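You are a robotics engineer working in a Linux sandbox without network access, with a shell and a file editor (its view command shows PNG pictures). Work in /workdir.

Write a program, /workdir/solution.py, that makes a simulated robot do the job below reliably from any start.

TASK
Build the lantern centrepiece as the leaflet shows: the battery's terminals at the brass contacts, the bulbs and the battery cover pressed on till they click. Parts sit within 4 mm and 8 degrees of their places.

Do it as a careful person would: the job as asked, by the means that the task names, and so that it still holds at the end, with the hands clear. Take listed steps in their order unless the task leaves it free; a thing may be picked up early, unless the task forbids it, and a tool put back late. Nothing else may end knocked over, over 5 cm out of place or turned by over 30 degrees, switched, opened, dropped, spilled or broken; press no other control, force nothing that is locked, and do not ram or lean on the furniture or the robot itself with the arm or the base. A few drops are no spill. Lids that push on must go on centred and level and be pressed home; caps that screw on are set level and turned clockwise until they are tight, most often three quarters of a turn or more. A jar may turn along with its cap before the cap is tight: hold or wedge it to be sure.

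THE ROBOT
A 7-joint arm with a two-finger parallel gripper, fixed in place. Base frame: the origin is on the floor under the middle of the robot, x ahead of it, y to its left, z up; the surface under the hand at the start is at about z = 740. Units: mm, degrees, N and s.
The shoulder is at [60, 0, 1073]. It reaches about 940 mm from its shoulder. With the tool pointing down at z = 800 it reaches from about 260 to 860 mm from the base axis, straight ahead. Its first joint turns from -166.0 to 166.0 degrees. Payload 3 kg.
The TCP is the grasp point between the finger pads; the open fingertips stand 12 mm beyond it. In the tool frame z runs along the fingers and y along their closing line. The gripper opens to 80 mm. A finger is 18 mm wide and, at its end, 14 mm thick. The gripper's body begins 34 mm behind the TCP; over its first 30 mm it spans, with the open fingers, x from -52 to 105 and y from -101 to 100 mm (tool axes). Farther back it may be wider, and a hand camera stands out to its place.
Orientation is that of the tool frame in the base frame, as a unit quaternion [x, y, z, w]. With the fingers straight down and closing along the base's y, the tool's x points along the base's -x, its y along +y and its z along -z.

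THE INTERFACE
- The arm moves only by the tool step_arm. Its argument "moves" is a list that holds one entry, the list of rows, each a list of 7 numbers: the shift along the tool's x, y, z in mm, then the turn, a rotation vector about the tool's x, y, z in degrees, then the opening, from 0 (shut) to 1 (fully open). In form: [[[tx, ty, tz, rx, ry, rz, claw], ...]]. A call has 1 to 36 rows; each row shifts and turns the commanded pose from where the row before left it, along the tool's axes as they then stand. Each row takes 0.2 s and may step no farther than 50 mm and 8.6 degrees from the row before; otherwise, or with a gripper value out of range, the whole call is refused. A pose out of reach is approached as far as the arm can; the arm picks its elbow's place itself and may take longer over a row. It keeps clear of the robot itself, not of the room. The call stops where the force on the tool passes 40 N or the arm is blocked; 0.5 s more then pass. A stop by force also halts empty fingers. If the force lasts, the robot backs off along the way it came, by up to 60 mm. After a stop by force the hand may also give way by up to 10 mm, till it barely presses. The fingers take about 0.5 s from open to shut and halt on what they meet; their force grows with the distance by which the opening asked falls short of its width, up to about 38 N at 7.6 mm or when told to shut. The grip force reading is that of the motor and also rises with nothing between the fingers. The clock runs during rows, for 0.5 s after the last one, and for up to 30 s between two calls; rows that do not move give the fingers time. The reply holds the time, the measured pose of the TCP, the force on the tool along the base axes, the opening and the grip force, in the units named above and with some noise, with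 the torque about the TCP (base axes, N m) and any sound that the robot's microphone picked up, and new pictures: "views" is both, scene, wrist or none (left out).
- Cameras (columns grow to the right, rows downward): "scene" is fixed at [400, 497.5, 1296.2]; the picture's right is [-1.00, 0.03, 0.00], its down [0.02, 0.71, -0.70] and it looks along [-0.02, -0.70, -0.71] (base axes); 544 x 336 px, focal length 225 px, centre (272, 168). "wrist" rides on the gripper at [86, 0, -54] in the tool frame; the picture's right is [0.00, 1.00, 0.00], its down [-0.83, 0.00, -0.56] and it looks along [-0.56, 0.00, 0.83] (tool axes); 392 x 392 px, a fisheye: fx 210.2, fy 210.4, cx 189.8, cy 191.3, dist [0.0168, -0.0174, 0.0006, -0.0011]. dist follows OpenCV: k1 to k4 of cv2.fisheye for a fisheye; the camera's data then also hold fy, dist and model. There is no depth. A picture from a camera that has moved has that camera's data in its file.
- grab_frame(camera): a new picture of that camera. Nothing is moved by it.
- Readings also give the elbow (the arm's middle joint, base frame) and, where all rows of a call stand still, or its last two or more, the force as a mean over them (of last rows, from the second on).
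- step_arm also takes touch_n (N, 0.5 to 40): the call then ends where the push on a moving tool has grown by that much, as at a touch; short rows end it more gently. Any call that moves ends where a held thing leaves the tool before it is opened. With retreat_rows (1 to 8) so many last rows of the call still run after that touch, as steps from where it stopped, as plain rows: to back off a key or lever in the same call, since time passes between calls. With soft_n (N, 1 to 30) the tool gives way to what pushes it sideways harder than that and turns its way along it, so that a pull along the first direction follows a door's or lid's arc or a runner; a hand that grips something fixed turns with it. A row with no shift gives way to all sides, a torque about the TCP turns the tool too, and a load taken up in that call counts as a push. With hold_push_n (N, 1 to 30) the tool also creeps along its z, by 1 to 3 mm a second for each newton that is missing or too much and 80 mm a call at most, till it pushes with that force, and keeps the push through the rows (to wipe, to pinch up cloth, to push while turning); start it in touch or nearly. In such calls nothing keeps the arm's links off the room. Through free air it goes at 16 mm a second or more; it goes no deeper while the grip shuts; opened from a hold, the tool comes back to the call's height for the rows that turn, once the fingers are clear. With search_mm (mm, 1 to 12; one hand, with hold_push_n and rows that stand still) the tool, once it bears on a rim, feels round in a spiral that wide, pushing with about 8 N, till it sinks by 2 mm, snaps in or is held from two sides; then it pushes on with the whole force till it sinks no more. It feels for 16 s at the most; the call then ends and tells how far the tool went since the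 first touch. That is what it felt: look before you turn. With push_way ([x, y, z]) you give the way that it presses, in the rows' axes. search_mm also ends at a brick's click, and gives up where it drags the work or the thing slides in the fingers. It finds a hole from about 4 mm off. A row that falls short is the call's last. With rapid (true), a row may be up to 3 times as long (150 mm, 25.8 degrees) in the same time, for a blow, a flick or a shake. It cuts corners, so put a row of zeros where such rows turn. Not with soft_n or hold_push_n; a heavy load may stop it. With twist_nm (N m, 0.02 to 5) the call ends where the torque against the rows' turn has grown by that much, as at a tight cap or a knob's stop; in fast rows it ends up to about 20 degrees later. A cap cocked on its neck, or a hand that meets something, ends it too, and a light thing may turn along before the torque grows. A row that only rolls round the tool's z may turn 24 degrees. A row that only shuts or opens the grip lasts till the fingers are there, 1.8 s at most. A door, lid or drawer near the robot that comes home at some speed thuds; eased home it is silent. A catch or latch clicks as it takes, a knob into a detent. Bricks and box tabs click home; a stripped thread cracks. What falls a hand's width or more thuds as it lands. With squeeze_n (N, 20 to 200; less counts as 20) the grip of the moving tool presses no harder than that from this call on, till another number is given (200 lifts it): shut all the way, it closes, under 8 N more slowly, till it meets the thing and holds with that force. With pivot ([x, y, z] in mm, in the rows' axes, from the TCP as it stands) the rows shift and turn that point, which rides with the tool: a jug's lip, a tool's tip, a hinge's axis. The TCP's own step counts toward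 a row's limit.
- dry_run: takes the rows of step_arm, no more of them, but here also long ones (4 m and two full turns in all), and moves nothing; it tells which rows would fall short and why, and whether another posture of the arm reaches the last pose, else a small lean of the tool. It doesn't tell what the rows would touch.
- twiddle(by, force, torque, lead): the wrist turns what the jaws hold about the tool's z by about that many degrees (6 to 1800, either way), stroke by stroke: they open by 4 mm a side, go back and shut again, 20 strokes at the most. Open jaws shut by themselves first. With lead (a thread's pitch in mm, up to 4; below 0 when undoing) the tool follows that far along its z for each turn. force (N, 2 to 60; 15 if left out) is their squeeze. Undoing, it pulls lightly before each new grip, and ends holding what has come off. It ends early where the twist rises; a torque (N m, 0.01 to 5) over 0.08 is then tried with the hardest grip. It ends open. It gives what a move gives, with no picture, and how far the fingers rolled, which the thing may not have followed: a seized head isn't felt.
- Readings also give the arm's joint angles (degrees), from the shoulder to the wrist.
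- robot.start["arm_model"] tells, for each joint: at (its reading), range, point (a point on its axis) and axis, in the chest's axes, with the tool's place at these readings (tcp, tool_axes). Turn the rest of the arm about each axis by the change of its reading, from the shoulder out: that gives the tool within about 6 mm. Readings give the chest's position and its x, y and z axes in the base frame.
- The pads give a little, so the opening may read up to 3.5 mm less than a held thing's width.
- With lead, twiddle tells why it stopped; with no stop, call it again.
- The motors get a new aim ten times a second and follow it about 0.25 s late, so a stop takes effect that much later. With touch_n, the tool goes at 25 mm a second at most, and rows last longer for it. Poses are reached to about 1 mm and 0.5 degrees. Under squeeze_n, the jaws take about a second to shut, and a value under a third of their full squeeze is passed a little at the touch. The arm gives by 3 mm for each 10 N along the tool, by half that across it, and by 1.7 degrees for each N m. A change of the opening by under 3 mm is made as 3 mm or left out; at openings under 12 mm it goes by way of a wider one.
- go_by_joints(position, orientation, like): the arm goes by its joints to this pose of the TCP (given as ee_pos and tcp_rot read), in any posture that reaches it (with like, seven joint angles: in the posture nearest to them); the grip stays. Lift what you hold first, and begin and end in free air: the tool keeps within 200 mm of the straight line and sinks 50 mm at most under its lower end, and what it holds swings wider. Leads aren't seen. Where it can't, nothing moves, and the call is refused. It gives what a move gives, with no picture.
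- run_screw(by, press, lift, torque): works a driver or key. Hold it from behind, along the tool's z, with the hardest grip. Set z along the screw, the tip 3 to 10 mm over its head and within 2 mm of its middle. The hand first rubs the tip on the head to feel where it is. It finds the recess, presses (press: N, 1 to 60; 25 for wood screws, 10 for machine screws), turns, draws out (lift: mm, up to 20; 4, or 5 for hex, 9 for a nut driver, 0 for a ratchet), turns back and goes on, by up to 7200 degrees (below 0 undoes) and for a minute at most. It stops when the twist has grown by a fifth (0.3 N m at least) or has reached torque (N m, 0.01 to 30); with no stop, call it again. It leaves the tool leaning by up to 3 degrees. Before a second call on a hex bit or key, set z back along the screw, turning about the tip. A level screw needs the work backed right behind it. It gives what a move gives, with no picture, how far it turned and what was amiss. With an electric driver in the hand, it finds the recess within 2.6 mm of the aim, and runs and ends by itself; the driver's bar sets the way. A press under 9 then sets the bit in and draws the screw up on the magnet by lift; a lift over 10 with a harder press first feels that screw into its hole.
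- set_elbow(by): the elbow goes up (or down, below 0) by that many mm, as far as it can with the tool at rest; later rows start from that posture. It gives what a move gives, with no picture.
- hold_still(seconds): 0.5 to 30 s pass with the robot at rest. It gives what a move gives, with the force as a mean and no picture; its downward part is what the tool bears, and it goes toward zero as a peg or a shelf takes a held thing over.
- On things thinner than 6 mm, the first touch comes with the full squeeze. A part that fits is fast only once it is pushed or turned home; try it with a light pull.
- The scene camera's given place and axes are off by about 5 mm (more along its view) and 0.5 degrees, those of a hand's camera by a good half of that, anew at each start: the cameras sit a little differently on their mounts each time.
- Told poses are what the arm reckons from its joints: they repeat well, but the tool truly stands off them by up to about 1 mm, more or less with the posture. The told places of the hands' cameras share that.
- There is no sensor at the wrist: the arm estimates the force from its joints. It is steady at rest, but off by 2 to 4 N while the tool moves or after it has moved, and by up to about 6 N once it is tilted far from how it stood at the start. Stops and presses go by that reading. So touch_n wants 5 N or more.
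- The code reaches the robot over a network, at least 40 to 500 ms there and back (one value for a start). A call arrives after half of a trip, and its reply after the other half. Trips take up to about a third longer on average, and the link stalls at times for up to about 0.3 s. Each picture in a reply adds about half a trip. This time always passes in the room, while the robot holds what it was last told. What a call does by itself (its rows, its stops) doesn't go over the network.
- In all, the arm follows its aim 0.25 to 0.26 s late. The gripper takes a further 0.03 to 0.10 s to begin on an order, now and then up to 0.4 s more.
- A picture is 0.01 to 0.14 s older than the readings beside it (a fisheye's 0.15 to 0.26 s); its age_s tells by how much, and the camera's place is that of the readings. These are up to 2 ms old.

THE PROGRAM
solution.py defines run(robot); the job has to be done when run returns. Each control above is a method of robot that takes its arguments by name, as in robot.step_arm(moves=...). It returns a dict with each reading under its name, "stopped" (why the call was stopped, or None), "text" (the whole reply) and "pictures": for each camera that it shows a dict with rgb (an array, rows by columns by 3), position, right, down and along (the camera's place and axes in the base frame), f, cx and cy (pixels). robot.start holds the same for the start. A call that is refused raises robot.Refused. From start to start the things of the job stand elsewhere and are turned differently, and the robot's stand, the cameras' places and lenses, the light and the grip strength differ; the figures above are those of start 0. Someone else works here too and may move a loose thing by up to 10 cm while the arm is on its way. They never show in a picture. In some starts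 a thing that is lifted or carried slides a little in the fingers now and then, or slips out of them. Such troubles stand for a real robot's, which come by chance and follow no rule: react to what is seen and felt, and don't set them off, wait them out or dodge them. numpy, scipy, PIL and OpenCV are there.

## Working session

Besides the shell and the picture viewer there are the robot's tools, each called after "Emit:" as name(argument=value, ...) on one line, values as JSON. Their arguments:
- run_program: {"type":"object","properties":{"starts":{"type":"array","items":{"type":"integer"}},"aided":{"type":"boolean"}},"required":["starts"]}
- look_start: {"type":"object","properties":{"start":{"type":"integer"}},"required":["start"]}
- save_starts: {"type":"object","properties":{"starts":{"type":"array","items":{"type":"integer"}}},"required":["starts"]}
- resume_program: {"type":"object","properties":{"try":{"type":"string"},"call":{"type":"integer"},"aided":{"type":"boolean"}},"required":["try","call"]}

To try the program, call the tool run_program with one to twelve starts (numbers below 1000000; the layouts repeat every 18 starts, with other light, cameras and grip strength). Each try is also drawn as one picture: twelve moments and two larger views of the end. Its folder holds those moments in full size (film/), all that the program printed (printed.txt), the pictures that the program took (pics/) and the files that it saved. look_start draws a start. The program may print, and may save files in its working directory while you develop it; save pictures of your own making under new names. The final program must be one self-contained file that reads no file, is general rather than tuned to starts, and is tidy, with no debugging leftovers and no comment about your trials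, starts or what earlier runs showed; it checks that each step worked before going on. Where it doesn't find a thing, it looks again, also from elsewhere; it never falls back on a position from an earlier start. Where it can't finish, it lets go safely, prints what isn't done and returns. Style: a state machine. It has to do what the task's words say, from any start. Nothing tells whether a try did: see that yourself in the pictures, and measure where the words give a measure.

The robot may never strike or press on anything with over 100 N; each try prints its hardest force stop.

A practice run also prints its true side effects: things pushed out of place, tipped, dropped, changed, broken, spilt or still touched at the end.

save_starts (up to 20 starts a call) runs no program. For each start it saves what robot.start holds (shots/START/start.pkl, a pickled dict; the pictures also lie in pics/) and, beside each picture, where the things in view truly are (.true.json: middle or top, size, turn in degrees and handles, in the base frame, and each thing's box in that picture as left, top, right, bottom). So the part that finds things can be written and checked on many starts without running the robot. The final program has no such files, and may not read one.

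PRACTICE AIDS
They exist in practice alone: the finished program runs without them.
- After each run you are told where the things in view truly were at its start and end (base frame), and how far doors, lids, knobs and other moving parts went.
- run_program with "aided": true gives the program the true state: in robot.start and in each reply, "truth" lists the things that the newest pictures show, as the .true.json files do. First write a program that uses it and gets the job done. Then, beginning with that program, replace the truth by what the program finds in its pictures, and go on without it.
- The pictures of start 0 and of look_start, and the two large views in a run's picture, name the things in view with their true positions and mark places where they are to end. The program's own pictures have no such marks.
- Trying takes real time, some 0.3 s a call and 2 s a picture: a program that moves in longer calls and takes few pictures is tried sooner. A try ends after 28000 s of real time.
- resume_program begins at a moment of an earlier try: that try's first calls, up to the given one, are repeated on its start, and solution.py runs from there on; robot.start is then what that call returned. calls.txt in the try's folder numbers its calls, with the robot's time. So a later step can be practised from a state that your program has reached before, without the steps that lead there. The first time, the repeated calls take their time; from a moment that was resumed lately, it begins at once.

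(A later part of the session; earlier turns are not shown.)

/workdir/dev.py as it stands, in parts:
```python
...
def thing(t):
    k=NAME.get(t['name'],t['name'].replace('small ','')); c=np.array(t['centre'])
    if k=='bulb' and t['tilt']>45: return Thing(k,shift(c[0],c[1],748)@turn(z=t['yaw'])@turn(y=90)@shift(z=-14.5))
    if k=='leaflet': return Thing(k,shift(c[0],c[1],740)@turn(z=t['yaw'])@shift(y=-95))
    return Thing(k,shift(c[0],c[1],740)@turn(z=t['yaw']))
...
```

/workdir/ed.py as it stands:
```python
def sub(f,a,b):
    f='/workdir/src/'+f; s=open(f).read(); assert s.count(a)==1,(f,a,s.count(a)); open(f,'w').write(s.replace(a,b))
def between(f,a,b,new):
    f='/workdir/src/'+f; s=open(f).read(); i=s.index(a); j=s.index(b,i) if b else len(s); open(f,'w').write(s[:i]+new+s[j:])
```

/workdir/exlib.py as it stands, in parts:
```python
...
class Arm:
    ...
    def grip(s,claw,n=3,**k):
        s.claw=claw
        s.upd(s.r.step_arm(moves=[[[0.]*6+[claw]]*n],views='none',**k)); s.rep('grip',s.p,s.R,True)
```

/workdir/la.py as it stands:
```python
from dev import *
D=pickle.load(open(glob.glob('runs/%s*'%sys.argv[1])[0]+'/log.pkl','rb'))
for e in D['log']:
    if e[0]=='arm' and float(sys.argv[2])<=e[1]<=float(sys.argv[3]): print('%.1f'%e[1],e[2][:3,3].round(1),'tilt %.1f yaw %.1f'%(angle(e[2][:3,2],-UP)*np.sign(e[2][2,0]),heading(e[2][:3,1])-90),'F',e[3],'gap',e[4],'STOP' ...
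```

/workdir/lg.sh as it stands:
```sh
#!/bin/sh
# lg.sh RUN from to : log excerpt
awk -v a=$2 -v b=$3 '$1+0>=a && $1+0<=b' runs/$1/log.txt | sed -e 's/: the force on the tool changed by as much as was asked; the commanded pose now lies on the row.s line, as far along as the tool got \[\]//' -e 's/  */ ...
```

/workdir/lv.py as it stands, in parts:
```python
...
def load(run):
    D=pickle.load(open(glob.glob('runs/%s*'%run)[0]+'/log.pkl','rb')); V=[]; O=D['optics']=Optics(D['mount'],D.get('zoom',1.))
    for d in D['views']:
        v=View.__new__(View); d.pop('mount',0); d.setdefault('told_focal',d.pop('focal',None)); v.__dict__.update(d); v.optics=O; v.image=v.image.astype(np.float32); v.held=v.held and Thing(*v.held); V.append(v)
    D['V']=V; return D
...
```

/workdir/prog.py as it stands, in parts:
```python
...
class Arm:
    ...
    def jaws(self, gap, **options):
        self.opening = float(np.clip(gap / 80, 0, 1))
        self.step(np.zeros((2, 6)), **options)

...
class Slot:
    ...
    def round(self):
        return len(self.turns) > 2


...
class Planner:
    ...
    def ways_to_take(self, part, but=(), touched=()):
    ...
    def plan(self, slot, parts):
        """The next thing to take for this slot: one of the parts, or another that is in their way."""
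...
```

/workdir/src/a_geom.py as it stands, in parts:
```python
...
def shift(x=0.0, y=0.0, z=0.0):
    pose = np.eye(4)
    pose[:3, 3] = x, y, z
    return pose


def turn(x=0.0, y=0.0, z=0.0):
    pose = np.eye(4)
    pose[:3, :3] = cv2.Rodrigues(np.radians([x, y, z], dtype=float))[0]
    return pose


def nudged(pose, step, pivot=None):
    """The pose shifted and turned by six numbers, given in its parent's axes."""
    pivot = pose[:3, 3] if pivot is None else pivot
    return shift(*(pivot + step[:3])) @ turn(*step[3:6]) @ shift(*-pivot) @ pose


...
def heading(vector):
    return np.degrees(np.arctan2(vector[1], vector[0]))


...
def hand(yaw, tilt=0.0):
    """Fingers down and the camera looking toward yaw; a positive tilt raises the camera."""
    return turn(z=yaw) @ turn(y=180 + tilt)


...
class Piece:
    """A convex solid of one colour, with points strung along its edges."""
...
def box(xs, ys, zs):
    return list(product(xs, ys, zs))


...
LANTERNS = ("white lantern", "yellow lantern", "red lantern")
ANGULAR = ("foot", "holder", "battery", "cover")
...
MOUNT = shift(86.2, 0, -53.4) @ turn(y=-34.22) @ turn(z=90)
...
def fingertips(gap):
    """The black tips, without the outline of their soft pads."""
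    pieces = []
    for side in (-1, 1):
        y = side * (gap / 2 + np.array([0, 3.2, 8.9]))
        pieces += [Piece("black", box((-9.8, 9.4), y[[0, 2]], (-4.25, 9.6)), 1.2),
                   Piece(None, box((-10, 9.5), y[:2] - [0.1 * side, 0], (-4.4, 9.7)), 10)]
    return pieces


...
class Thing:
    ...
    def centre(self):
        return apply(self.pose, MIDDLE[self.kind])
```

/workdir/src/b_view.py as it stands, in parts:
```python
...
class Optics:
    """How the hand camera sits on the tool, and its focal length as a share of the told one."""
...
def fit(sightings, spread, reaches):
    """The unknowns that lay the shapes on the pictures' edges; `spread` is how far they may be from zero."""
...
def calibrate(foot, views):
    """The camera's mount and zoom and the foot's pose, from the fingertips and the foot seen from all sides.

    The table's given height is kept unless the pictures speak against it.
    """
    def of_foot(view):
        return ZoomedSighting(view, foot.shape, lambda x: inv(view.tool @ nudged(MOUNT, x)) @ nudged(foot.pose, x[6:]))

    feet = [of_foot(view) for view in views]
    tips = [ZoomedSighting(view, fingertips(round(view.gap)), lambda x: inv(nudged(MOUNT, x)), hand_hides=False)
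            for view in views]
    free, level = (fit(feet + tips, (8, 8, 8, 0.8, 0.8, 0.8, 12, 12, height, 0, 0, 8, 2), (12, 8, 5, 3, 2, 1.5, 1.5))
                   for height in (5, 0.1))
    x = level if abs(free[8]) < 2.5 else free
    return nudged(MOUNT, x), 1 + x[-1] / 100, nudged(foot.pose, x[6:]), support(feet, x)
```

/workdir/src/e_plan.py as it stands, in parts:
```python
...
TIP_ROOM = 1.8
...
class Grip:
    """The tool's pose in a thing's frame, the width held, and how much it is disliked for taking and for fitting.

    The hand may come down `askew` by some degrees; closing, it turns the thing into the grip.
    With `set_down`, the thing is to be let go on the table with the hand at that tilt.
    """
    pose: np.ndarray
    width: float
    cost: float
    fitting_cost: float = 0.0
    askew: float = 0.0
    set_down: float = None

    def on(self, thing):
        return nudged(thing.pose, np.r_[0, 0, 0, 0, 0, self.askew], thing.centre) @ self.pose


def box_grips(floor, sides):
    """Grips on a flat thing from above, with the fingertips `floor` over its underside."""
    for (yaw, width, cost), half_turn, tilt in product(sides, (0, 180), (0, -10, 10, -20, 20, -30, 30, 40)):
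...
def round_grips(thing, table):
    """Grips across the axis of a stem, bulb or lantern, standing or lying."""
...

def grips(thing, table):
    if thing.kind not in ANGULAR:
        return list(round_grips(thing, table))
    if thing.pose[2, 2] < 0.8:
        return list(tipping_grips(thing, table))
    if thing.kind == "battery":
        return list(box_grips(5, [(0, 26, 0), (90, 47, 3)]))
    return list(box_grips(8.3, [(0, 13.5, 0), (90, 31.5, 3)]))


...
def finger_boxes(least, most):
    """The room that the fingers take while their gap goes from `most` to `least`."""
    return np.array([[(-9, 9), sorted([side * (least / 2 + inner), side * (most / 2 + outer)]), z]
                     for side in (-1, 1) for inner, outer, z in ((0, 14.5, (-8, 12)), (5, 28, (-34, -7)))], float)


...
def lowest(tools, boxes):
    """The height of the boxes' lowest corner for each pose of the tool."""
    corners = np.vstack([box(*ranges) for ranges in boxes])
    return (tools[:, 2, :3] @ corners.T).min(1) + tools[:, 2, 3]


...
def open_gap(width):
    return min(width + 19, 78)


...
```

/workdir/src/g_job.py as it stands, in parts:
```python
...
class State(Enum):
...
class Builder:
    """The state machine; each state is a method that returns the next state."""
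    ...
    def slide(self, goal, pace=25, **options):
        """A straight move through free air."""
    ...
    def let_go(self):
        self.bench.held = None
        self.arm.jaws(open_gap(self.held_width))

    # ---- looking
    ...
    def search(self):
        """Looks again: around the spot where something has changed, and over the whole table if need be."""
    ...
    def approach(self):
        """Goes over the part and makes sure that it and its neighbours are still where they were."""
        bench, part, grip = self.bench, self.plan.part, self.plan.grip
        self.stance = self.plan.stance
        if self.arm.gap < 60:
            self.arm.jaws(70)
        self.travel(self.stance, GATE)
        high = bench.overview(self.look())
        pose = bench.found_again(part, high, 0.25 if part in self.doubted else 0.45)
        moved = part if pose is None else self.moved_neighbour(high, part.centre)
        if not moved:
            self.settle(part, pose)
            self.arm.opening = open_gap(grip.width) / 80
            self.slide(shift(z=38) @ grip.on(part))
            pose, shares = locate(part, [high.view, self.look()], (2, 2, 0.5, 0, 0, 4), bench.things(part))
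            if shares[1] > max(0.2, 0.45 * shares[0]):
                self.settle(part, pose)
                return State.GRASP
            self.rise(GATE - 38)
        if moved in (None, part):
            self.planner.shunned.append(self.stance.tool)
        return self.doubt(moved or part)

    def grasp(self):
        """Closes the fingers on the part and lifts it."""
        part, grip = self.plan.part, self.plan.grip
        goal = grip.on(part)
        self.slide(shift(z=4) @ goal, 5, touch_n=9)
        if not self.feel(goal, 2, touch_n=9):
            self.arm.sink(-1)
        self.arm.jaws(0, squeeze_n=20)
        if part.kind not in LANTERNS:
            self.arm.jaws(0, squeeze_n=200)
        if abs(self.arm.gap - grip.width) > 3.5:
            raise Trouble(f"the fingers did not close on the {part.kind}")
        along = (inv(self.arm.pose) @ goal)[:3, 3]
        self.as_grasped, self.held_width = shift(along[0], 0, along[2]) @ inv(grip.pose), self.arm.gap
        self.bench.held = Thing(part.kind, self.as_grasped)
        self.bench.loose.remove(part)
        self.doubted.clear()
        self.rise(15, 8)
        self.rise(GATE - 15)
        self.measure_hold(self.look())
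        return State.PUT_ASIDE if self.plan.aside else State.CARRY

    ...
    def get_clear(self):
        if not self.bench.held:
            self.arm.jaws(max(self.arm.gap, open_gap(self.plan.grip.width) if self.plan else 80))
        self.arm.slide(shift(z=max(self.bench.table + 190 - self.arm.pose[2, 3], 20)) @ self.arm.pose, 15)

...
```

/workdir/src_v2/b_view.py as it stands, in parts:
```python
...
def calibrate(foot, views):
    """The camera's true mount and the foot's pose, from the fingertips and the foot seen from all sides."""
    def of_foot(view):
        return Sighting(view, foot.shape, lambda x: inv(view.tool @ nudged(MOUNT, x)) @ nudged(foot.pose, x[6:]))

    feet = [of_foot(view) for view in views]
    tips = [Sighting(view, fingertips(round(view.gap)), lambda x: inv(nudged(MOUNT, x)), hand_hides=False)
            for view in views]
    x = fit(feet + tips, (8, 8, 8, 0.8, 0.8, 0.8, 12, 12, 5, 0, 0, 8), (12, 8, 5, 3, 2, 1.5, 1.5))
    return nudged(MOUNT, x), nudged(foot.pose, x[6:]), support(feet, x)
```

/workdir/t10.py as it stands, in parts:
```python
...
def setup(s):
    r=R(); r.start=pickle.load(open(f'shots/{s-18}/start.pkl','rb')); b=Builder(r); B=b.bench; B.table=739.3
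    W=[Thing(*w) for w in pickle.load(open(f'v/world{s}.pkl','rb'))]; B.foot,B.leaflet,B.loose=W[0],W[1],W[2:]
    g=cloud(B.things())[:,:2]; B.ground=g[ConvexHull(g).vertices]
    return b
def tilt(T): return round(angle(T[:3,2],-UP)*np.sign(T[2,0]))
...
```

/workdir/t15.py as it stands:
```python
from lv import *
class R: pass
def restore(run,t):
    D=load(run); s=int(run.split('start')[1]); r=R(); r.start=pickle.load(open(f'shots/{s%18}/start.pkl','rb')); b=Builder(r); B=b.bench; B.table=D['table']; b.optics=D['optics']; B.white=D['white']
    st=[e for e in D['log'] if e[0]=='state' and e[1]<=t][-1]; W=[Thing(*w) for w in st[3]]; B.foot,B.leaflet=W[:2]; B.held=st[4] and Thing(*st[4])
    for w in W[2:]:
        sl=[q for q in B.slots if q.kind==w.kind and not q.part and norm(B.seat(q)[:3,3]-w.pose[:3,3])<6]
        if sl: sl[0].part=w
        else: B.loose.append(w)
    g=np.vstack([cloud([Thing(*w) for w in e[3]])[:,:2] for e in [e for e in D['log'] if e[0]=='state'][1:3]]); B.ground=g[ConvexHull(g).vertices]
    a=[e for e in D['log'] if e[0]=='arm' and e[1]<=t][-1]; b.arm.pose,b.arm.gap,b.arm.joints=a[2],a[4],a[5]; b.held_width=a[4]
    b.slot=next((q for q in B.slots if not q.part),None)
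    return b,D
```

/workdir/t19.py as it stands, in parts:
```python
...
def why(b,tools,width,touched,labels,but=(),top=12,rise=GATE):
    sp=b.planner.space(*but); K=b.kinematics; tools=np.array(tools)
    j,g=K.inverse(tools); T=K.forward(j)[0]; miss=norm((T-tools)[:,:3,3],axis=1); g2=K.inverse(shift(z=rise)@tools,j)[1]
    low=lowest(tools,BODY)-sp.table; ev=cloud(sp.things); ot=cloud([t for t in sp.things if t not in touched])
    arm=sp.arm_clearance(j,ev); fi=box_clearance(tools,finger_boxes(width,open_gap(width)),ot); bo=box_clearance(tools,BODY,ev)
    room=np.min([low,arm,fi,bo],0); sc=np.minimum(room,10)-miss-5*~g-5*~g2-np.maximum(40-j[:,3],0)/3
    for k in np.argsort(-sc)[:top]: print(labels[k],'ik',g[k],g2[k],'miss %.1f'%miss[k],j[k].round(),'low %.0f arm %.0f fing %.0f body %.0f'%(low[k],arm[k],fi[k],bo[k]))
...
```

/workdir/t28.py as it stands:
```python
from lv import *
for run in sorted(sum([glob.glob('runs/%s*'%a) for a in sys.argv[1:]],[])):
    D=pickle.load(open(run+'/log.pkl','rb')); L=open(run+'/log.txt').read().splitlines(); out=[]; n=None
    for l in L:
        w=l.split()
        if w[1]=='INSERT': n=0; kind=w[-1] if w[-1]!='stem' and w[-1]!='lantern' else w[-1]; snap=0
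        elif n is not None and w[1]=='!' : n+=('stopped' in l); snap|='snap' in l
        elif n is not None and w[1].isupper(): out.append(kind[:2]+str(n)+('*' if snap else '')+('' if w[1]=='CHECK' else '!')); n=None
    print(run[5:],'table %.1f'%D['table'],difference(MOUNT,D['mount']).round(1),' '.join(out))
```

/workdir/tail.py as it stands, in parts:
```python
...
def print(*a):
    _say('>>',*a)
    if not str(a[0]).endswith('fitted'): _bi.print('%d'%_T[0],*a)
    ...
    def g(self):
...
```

```bash
cd /workdir && export OMP_NUM_THREADS=1 OPENBLAS_NUM_THREADS=1 && python3 - <<'E'
from ed import *
sub('e_plan.py','''def grips(thing, table):
    if thing.kind not in ANGULAR:
''','''def reaching_grips(thing, table):
    """Shallow grips on a far lantern, one finger behind it and one before it, for which the hand needs little width."""
    width = 48
    for aside, side, lean in product(range(-20, 21, 4), (-1, 1), (30, 32, 34, 36, 38)):
        tool = shift(*thing.centre) @ hand(heading(thing.centre) + aside + 90 * side) @ turn(x=side * lean)
        too_low = table + TIP_ROOM - lowest(tool[None], finger_boxes(width, open_gap(width)))[0]
        short = too_low / -tool[2, 2]
        yield Grip(inv(thing.pose) @ tool @ shift(z=-short), width, 15 + short, np.inf)


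def grips(thing, table):
    if thing.kind in LANTERNS and norm(thing.centre[:2]) > 850:
        return [*round_grips(thing, table), *reaching_grips(thing, table)]
    if thing.kind not in ANGULAR:
''')
E
./build.sh tail.py; sed -i 's/B.table=739.3/B.table=740/' t10.py; cat > t36.py <<'E'
from t19 import *
b=setup(19); B=b.bench; K=b.kinematics
L=max([t for t in B.loose if t.kind=='yellow lantern'],key=lambda t:norm(t.centre[:2])); L.pose[2,3]=740
G=list(reaching_grips(L,740)); print(G[0].on(L))
why(b,[g.on(L) for g in G],48,[L],['%.1f z%s'%(g.cost-15,g.on(L)[:3,2]) for g in G],but=[t for t in B.loose if 'lantern' not in t.kind and t.kind!='holder'],top=8)
print([(round(p.cost),round(p.grip.cost-15,1)) for p in b.planner.ways_to_take(L,[t for t in B.loose if t is not L])])
E
python3 t36.py; python3 t10.py 1
```

```text
[[   0.5     0.75    0.43  930.66]
 [   0.87   -0.43   -0.25 -162.33]
 [  -0.      0.5    -0.87  776.19]
 [   0.      0.      0.      1.  ]]
20.1 z[ 0.58  0.06 -0.81] ik True True miss 0.0 [ -13.   82.    4.   40.   18.   25. -124.] low 7 arm 31 fing 48 body 7
20.1 z[ 0.59  0.02 -0.81] ik True True miss 0.0 [ -12.   81.    3.   42.   14.   22. -117.] low 7 arm 26 fing 51 body 6
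20.1 z[ 0.58  0.1  -0.81] ik True True miss 0.0 [ -13.   83.    4.   37.   22.   28. -130.] low 7 arm 35 fing 46 body 9
18.2 z[ 0.56  0.02 -0.83] ik True True miss 0.0 [ -12.   84.    2.   36.   13.   27. -114.] low 9 arm 24 fing 51 body 6
22.0 z[ 0.61  0.06 -0.79] ik True True miss 0.0 [ -13.   80.    5.   45.   20.   21. -127.] low 4 arm 33 fing 49 body 8
22.0 z[ 0.62  0.02 -0.79] ik True True miss 0.0 [ -13.   79.    5.   46.   16.   18. -119.] low 4 arm 28 fing 51 body 6
22.0 z[ 0.61  0.11 -0.79] ik True True miss 0.0 [ -14.   81.    5.   42.   24.   24. -134.] low 4 arm 38 fing 47 body 10
20.1 z[ 0.59 -0.02 -0.81] ik True True miss 0.0 [ -12.   80.    3.   44.   10.   21. -109.] low 7 arm 21 fing 47 body 2
[(56, np.float64(20.1)), (56, np.float64(20.1)), (57, np.float64(18.2)), (57, np.float64(20.1)), (60, np.float64(22.0)), (61, np.float64(22.0)), (62, np.float64(22.0))]
1 21s INSPECT battery:20/20!15 ASIDE(yellow lantern r892 t-36 c70>10)
```

Emit:
run_program(starts=[55,68])

```text
start 55: the program ran to its end; ended at 1506 s after 1103 calls; force stops 0; side effects: none; picture: runs/016_start55/film.png
truly, at the start (base frame, mm): oak centrepiece foot middle [597.0, 66.0, 754.0], turned -92.0 degrees; short stem middle [549.0, 276.0, 769.0], turned -105.0 degrees; small white lantern middle [738.0, -287.0, 763.0], turned 17.0 degrees; medium stem middle [706.0, -7.0, 781.0], turned -62.0 degrees; small yellow lantern middle [493.0, -202.0, 763.0], turned 14.0 degrees; long stem middle [648.0, 482.0, 794.0], turned 137.0 degrees; small red lantern middle [658.0, -167.0, 763.0], turned 67.0 degrees; medium stem middle [664.0, 423.0, 781.0], turned -165.0 degrees; small yellow lantern middle [937.0, -166.0, 763.0], turned 59.0 degrees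; short stem middle [492.0, 36.0, 769.0], turned 27.0 degrees; small white lantern middle [496.0, -370.0, 763.0], turned -151.0 degrees; block battery middle [755.0, -88.0, 748.0], turned -84.0 degrees; lantern bulb middle [501.0, 212.0, 748.0], turned 142.0 degrees; lantern bulb middle [392.0, 246.0, 748.0], turned 113.0 degrees; lantern bulb middle [569.0, 329.0, 748.0], turned 28.0 degrees; lantern bulb middle [622.0, 292.0, 748.0], turned 123.0 degrees
truly, at the end (base frame, mm): oak centrepiece foot middle [597.0, 66.0, 754.0], turned -92.0 degrees; small white lantern middle [633.0, 205.0, 821.0], turned 73.0 degrees; medium stem middle [630.0, 135.0, 789.0], turned -50.0 degrees; small yellow lantern middle [630.0, 135.0, 846.0], turned 70.0 degrees; long stem middle [627.0, 65.0, 802.0], turned 108.0 degrees; small red lantern middle [658.0, -167.0, 763.0], turned 67.0 degrees; medium stem middle [625.0, -5.0, 789.0], turned 135.0 degrees; small white lantern middle [622.0, -75.0, 821.0], turned -76.0 degrees; lantern bulb middle [627.0, 65.0, 863.0], turned -30.0 degrees; battery cover middle [574.0, 67.0, 776.0], turned -92.0 degrees
952 grasp: the fingers did not close on the yellow lantern

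start 68: the program ran to its end; ended at 1134 s after 952 calls; force stops 0; side effects: none; picture: runs/016_start68/film.png
truly, at the start (base frame, mm): oak centrepiece foot middle [401.0, -226.0, 754.0], turned 14.0 degrees; short stem middle [770.0, -131.0, 769.0], turned -132.0 degrees; small white lantern middle [436.0, -614.0, 763.0], turned -136.0 degrees; medium stem middle [727.0, -312.0, 781.0], turned 63.0 degrees; small yellow lantern middle [241.0, -439.0, 763.0], turned -102.0 degrees; long stem middle [503.0, 17.0, 794.0], turned 106.0 degrees; small red lantern middle [371.0, -539.0, 763.0], turned -143.0 degrees; medium stem middle [731.0, -165.0, 781.0], turned 128.0 degrees; small yellow lantern middle [328.0, -639.0, 763.0], turned 31.0 degrees; short stem middle [833.0, -338.0, 769.0], turned 121.0 degrees; small white lantern middle [124.0, -488.0, 763.0], turned -29.0 degrees; block battery middle [457.0, -525.0, 748.0], turned 175.0 degrees; lantern bulb middle [654.0, -137.0, 748.0], turned -108.0 degrees; lantern bulb middle [620.0, -75.0, 748.0], turned -165.0 degrees; lantern bulb middle [856.0, -56.0, 748.0], turned 11.0 degrees; lantern bulb middle [678.0, -85.0, 748.0], turned 120.0 degrees
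truly, at the end (base frame, mm): oak centrepiece foot middle [401.0, -227.0, 754.0], turned 14.0 degrees; short stem middle [529.0, -163.0, 777.0], turned 170.0 degrees; small white lantern middle [531.0, -163.0, 821.0], turned -63.0 degrees; medium stem middle [326.0, -215.0, 789.0], turned -138.0 degrees; small yellow lantern middle [462.0, -181.0, 846.0], turned -91.0 degrees; long stem middle [394.0, -197.0, 802.0], turned 61.0 degrees; small red lantern middle [394.0, -197.0, 871.0], turned -173.0 degrees; medium stem middle [462.0, -180.0, 789.0], turned 117.0 degrees; small yellow lantern middle [327.0, -215.0, 846.0], turned 46.0 degrees; small white lantern middle [257.0, -232.0, 821.0], turned -166.0 degrees; battery cover middle [407.0, -249.0, 776.0], turned -165.0 degrees
137 pressing the battery home
453 the bulb is not where it was seen
534 the bulb does not go in
548 bulb put aside
616 the bulb does not go in
632 bulb put aside
640 the bulb is not where it was seen
745 pressing the bulb home
954 the yellow lantern is not where it was seen
1044 the red lantern is not where it was seen
1060 the red lantern is not where it was seen
1078 the red lantern is not where it was seen
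1133 The centrepiece is built.
```

```bash
cd /workdir && export OMP_NUM_THREADS=1 OPENBLAS_NUM_THREADS=1 && python3 t28.py 016; ./lg.sh 016_start55 925 1000 150 | grep -v 'standing_proud\|follow_foot\|found_again'; python3 la.py 016_start55 940 956 j; grep -c SEARCH runs/016_start55/log.txt; grep map runs/016_start55/log.txt | tail -1 | cut -c1-400
```

```text
016_start55 table 740.0 [ 1.3  2.8  1.9 -0.2 -0.6 -0.2] ba0 co1* st1 st0 st0 st0 st0 bu1* bu1* bu1* bu1* bu1* la0 la1 la1
016_start68 table 740.0 [ 1.3  0.1 -5.4 -0.2 -0.5 -0.4] ba1 co1* st1 st0 st1 st0 st0 bu2* bu11! bu11! bu1* bu1 bu1* bu1* la0 la1 la1 la1 la1
 925.0 map foot[596 66 754] leaflet[911 99 874] yellow lantern[937 -166 763] red lantern[657 -167 763] holder[719 360 750] battery[574 68 756] cover[5
 925.0 CHOOSE call 529 yellow lantern
 925.0 plan yellow lantern [937 -166 763] cost 79 tilt -38 aside
 925.0 APPROACH call 529 yellow lantern
 942.4 loc approach yellow lantern [128, 129] [0.06 -0.09 -0.12 0 0 -0.43] sup [0.93 0.82]
 942.4 GRASP call 536 yellow lantern
 952.2 >> grasp: the fingers did not close on the yellow lantern
 952.2 RECOVER call 539 yellow lantern
 957.2 SEARCH call 541 yellow lantern
 970.0 map foot[596 65 754] leaflet[911 99 874] yellow lantern[954 -164 763] red lantern[657 -167 763] holder[719 360 750] battery[574 67 756] cover[5
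 970.0 CHOOSE call 547 yellow lantern
 970.0 SEARCH call 547 yellow lantern
941.1 [ 922.8 -168.   818.6] tilt 37.7 yaw -260.4 F [ 1.4 -1.   1.8] gap 66.0  [ -12.   73.    1.   50.   30.   24. -136.]
942.4 [ 922.7 -168.1  818.4] tilt 37.7 yaw -260.4 F [ 1.4 -1.   1.9] gap 66.0  [ -12.   73.    1.   50.   30.   24. -136.]
945.0 [ 923.1 -169.8  784.6] tilt -38.2 yaw -260.0 F [ 0.4 -1.4  1.8] gap 66.0  [ -13.   80.    2.   43.   29.   24. -136.]
946.2 [ 923.1 -168.8  781.4] tilt -38.2 yaw -260.0 F [ 0.8 -0.2  0.5] gap 66.0  [ -12.   80.    3.   43.   29.   24. -136.]
952.2 [ 923.7 -169.6  784.5] tilt 37.8 yaw -260.2 F [-1.9 -1.4  5.1] gap 27.6  [ -12.   80.    2.   43.   29.   24. -135.]
954.2 [ 924.  -170.   784.6] tilt 37.8 yaw -260.2 F [ 0.9 -0.6  0.5] gap 67.2  [ -12.   80.    2.   42.   29.   25. -135.]
10
1501.1    map foot[596 66 754] leaflet[911 99 874] yellow lantern[954 -164 763] red lantern[657 -167 763] holder[719 360 750] battery[574 68 756] cover[574 67 777] short stem[632 205 777] short stem[622 -75 777] medium stem[629 135 789] medium stem[624 -5 789] long stem[627 65 802] bulb[632 205 812] bulb[622 -75 812] bulb[629 135 837] bulb[624 -5 837] bulb[627 65 862] white lantern[632 205 821] wh
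```

```bash
cd /workdir && ./lg.sh 016_start68 120 160 130 | grep -v 'found_again'; ./lg.sh 016_start68 440 500 130 | grep -v 'standing_proud'
```

```text
 122.5 hold battery [23] [0.07 -0.06 0.02 0 -0.01 0.02] sup 0.78 gap 25.5
 122.5 loc follow_foot foot [23] [-0.16 -0.40 -0.63 0 0 -0.03] sup [0.85]
 122.5 INSERT call 63 battery
 125.4 hold battery [24] [0.16 -0.08 0.04 -0.02 -0.01 0.03] sup 0.71 gap 25.5
 125.4 loc follow_foot foot [24] [-0.03 -0.20 -1.11 0 0 0] sup [0.60]
 125.4 loc follow_foot foot [24] [-0.13 -1.45 -0.11 0 0 0.31] sup [0.47]
 129.5 ! stopped in row 3 [406.4 -249.0 788.3] F [0.9 -0.3 0.3] gap 25.5
 135.8 CHECK call 75 battery
 137.9 loc follow_foot foot [25] [-0.07 0.30 -0.74 0 0 0.02] sup [0.74]
 137.9 loc standing_proud battery [25] [-0.29 -0.36 0.13 0 0 0] sup [0.38]
 137.9 loc standing_proud battery [25] [-0.40 -0.38 0.46 0 0 0.01] sup [0.80]
 137.9 loc standing_proud battery [25] [0.06 -0.30 -0.80 0 0 0.04] sup [0.49]
 137.9 PRESS call 77 battery
 137.9 >> pressing the battery home
 148.3 ! stopped in row 13 [406.5 -248.2 777.1] F [-0.9 -1.0 2.3] gap 0.0
 154.8 CHECK call 89 battery
 156.9 loc follow_foot foot [26] [0.01 0.07 -0.80 0 0 -0.02] sup [0.47]
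 156.9 loc follow_foot foot [26] [-0.14 -0.66 -0.13 0 0 0.30] sup [0.41]
 156.9 loc standing_proud battery [26] [0.25 -0.71 0.45 0 0 -0.10] sup [0.69]
 156.9 loc standing_proud battery [26] [-0.58 -0.74 -2.31 0 0 -0.08] sup [0.66]
 156.9 loc standing_proud battery [26] [-0.89 -0.45 -1.40 0 0 -0.04] sup [0.33]
 156.9 >> battery fitted
 156.9 CHOOSE call 91 battery
 156.9 plan cover [557 -347 752] cost 1 tilt -0 
 156.9 APPROACH call 91 cover
 440.0 loc follow_foot foot [68] [0.23 -0.02 -0.57 0 0 -0.08] sup [0.68]
 440.0 loc follow_foot foot [68] [0.98 0.36 -0.50 0 0 -0.36] sup [0.68]
 440.0 >> bulb fitted
 440.0 CHOOSE call 290 bulb
 440.0 plan bulb [851 -56 754] cost 2 tilt -12 
 440.0 APPROACH call 290 bulb
 449.3 loc found_again bulb [69] [0.44 -1.47 0 0 0 0.54] sup [0.60]
 449.3 loc found_again bulb [69] [-4.76 -1.28 -0.17 0 0 0.57] sup [0.59]
 449.3 loc found_again bulb [69] [1.18 -2.26 -0.01 0 0 -0.34] sup [0.57]
 449.3 loc found_again bulb [69] [-2.25 0.47 -0.08 0 0 0.29] sup [0.24]
 449.3 loc found_again bulb [69] [0.31 4.32 0.05 0 0 0.51] sup [0.60]
 449.3 loc found_again bulb [69] [-2.25 0.47 -0.08 0 0 0.29] sup [0.24]
 452.1 loc approach bulb [69, 70] [0.30 0.26 0.06 0 0 0.15] sup [0.59 0.23]
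 453.4 >> the bulb is not where it was seen
 453.4 SEARCH call 298 bulb
 461.1 map foot[402 -227 754] leaflet[630 -658 870] yellow lantern[241 -439 763] yellow lantern[327 -638 763] red lantern[370 -539
 461.1 CHOOSE call 304 bulb
 461.1 plan bulb [850 -56 754] cost 3 tilt -12 
 461.1 APPROACH call 304 bulb
 466.2 loc found_again bulb [74] [-0.79 -0.61 -0.03 0 0 0.34] sup [0.34]
 466.2 loc found_again bulb [74] [-3.69 0.46 -0.13 0 0 -0.05] sup [0.30]
 466.2 loc found_again bulb [74] [1.25 -0.34 0.05 0 0 0.02] sup [0.44]
 466.2 loc found_again bulb [74] [0.93 -4.23 0.08 0 0 0.22] sup [0.32]
 466.2 loc found_again bulb [74] [-0.82 4.30 -0.06 0 0 -0.08] sup [0.37]
 468.8 loc approach bulb [74, 75] [0.59 -0.06 0.06 0 0 0.10] sup [0.41 0.32]
 468.8 GRASP call 309 bulb
 478.0 hold bulb [76] [0.03 0.02 0.03 0 0 0] sup 0.21 gap 15.6
 478.0 CARRY call 316 bulb
 483.0 hold bulb [77] [0.00 -0.04 0.01 0 -0.01 0] sup 0.24 gap 15.6
 483.0 loc follow_foot foot [77] [0.61 0.09 -0.77 0 0 -0.05] sup [0.61]
 483.0 loc follow_foot foot [77] [0.54 0.38 -0.28 0 0 -0.17] sup [0.56]
 483.0 loc found_again bulb [77] [-1.15 1.43 -0.12 0 0 0.77] sup [0.50]
 483.0 loc found_again bulb [77] [1.62 6.07 0.07 0 0 0.02] sup [0.49]
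 483.0 INSERT call 319 bulb
 483.0 loc target short stem [77] [-0.89 0.06 -0.35 -0.04 -0.26 0] sup [0.66]
 486.0 hold bulb [78] [0.02 0.04 0.24 0 -0.01 0] sup 0.30 gap 15.6
 486.0 loc follow_foot foot [78] [0.25 -0.32 -1.41 0 0 -0.09] sup [0.53]
 486.0 loc follow_foot foot [78] [-0.40 0.70 -0.30 0 0 -0.59] sup [0.41]
 486.0 loc target short stem [77, 78] [-1.28 0.29 -0.66 -0.11 -0.37 0] sup [0.71 0.67]
 490.8 ! stopped in row 5 [530.5 -163.9 820.4] F [0.4 0.1 0.5] gap 15.6
 494.9 ! stopped in row 5 [528.9 -163.3 820.6] F [1.5 0.4 0.2] gap 15.6
 499.2 ! stopped in row 5 [530.3 -163.8 820.7] F [-0.8 0.1 2.2] gap 15.6
```

```bash
cd /workdir && export OMP_NUM_THREADS=1 OPENBLAS_NUM_THREADS=1 && head -3 runs/016_start55/calls.txt; python3 - <<'E'
from ed import *
between('b_view.py','''    free, level = (fit(''','''    return nudged(MOUNT, x), 1''','''    x = fit(feet + tips, (8, 8, 8, 0.8, 0.8, 0.8, 12, 12, 5, 0, 0, 8, 2), (12, 8, 5, 3, 2, 1.5, 1.5))
''')
sub('b_view.py','''seen from all sides.

    The table's given height is kept unless the pictures speak against it.
    """
''','''seen from all sides."""
''')
sub('a_geom.py','''Piece("black", box((-9.8, 9.4), y[[0, 2]], (-4.25, 9.6)), 1.2),
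                   Piece(None, box((-10, 9.5), y[:2] - [0.1 * side, 0], (-4.4, 9.7)), 10)]''','''Piece("black", box((-10, 9.2), y[[0, 2]], (-5.45, 8.4)), 1.2),
                   Piece(None, box((-10.2, 9.3), y[:2] - [0.1 * side, 0], (-5.6, 8.5)), 10)]''')
sub('e_plan.py','''    With `set_down`, the thing is to be let go on the table with the hand at that tilt.
''','''    With `set_down`, the thing is to be let go on the table with the hand at that tilt.
    A `snug` grip leaves the fingers little play, so the hand goes its last way along them.
''')
sub('e_plan.py','''    set_down: float = None

''','''    set_down: float = None
    snug: bool = False

    @property
    def opening(self):
        return self.width + 7 if self.snug else open_gap(self.width)

''')
between('e_plan.py','def reaching_grips(','def grips(','''def reaching_grips(thing, table):
    """Grips on a far lantern with one finger behind it and one before it, as deep as the table allows."""
    for aside, side, lean in product(range(-21, 22, 3), (-1, 1), range(30, 38)):
        tool = shift(*thing.centre) @ hand(heading(thing.centre) + aside + 90 * side) @ turn(x=side * lean)
        short = (table + TIP_ROOM - lowest(tool[None], finger_boxes(50, 56))[0]) / -tool[2, 2]
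        yield Grip(inv(thing.pose) @ tool @ shift(z=-short), 50, 4 * short - 30, np.inf, snug=True)


''')
sub('g_job.py','''            self.arm.opening = open_gap(grip.width) / 80
            self.slide(shift(z=38) @ grip.on(part))
''','''            self.arm.opening = grip.opening / 80
            self.slide(shift(z=38) @ grip.on(part))
''')
sub('g_job.py','''        self.slide(shift(z=4) @ goal, 5, touch_n=9)
''','''        self.slide(goal @ shift(z=-16) if grip.snug else shift(z=4) @ goal, 5, touch_n=9)
''')
sub('g_job.py','''        self.arm.jaws(open_gap(self.held_width))
''','''        self.arm.jaws(self.plan.grip.opening)
''')
sub('g_job.py','''open_gap(self.plan.grip.width) if self.plan else 80''','''self.plan.grip.opening if self.plan else 80''')
E
cat > mkresume.py <<'E'
"""mkresume.py RUN t : writes resume.py, a dev tail that takes up the map of that run at its last CHOOSE before t"""
from t15 import *
import re,base64
run,t=sys.argv[1],float(sys.argv[2])
t=[float(l.split()[0]) for l in open(f'runs/{run}/log.txt') if len(l.split())>1 and l.split()[1]=='CHOOSE' and float(l.split()[0])<=t][-1]
b,D=restore(run,t+.01); B=b.bench; s=int(run.split('start')[1]); S=pickle.load(open(f'shots/{s%18}/start.pkl','rb')); S={k:S[k] for k in('arm_model','chest position','chest axes')}
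P=lambda x:(x.kind,x.pose.tolist())
st=dict(start=S,mount=D['mount'].tolist(),zoom=float(D.get('zoom',1)),table=float(B.table),white=B.white.tolist(),ground=B.ground.tolist(),foot=P(B.foot),leaflet=P(B.leaflet),loose=[P(x) for x in B.loose],slots=[q.part and P(q.part) for q in B.slots])
open('resume.py','w').write('\n_ST=%r\n'%st+'''
_init=Builder.__init__
def _i(self,robot):
    robot.start.update(_ST['start']); _init(self,robot); B=self.bench; T=lambda w:Thing(w[0],np.array(w[1]))
    self.optics=Optics(np.array(_ST['mount']),_ST['zoom']); B.table=_ST['table']; B.white=np.array(_ST['white']); B.ground=np.array(_ST['ground'])
    B.foot,B.leaflet,B.loose=T(_ST['foot']),T(_ST['leaflet']),[T(w) for w in _ST['loose']]; self.arm.opening=self.arm.gap/80
    for q,w in zip(B.slots,_ST['slots']): q.part=w and T(w); q.clicked=bool(w)
Builder.__init__=_i
Builder.survey=lambda self:State.CHOOSE
''')
L=[l for l in open(f'runs/{run}/calls.txt')]; print(t); print(''.join([l[:100].rstrip()+'\n' for l in L if re.search(r'\b%d\.\d\b'%int(t),l[:40])]))
E
python3 mkresume.py 016_start55 926; ./build.sh tail.py resume.py; sed -i 's/L,740))/L,740))/; s/g.cost-15/(g.cost+30)\/4/; s/p.grip.cost-15/(p.grip.cost+30)\/4/' t36.py; python3 t36.py | tail -7
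```

```text
1 1.1 s step_arm
2 3.2 s go_by_joints
3 4.5 s hold_still
925.0
655 925.0 s hold_still
656 925.4 s grab_frame

16.1 z[ 0.59  0.02 -0.81] ik True True miss 0.0 [ -12.   83.    3.   38.   14.   24. -116.] low 3 arm 24 fing 51 body 6
16.1 z[ 0.59  0.05 -0.81] ik True True miss 0.0 [ -13.   84.    3.   37.   17.   26. -121.] low 3 arm 28 fing 49 body 7
16.9 z[ 0.6  -0.01 -0.8 ] ik True True miss 0.0 [ -12.   82.    3.   42.   12.   20. -111.] low 2 arm 21 fing 48 body 3
16.9 z[ 0.6   0.02 -0.8 ] ik True True miss 0.0 [ -12.   82.    4.   41.   15.   22. -117.] low 2 arm 25 fing 51 body 6
16.9 z[ 0.6   0.05 -0.8 ] ik True True miss 0.0 [ -13.   83.    4.   39.   18.   24. -123.] low 2 arm 28 fing 49 body 7
15.3 z[ 0.57 -0.01 -0.82] ik True True miss 0.0 [ -12.   84.    2.   37.   10.   25. -109.] low 5 arm 19 fing 48 body 3
[(59, np.float64(15.3)), (62, np.float64(15.3)), (63, np.float64(16.1)), (64, np.float64(16.1)), (64, np.float64(16.1)), (66, np.float64(16.1))]
```

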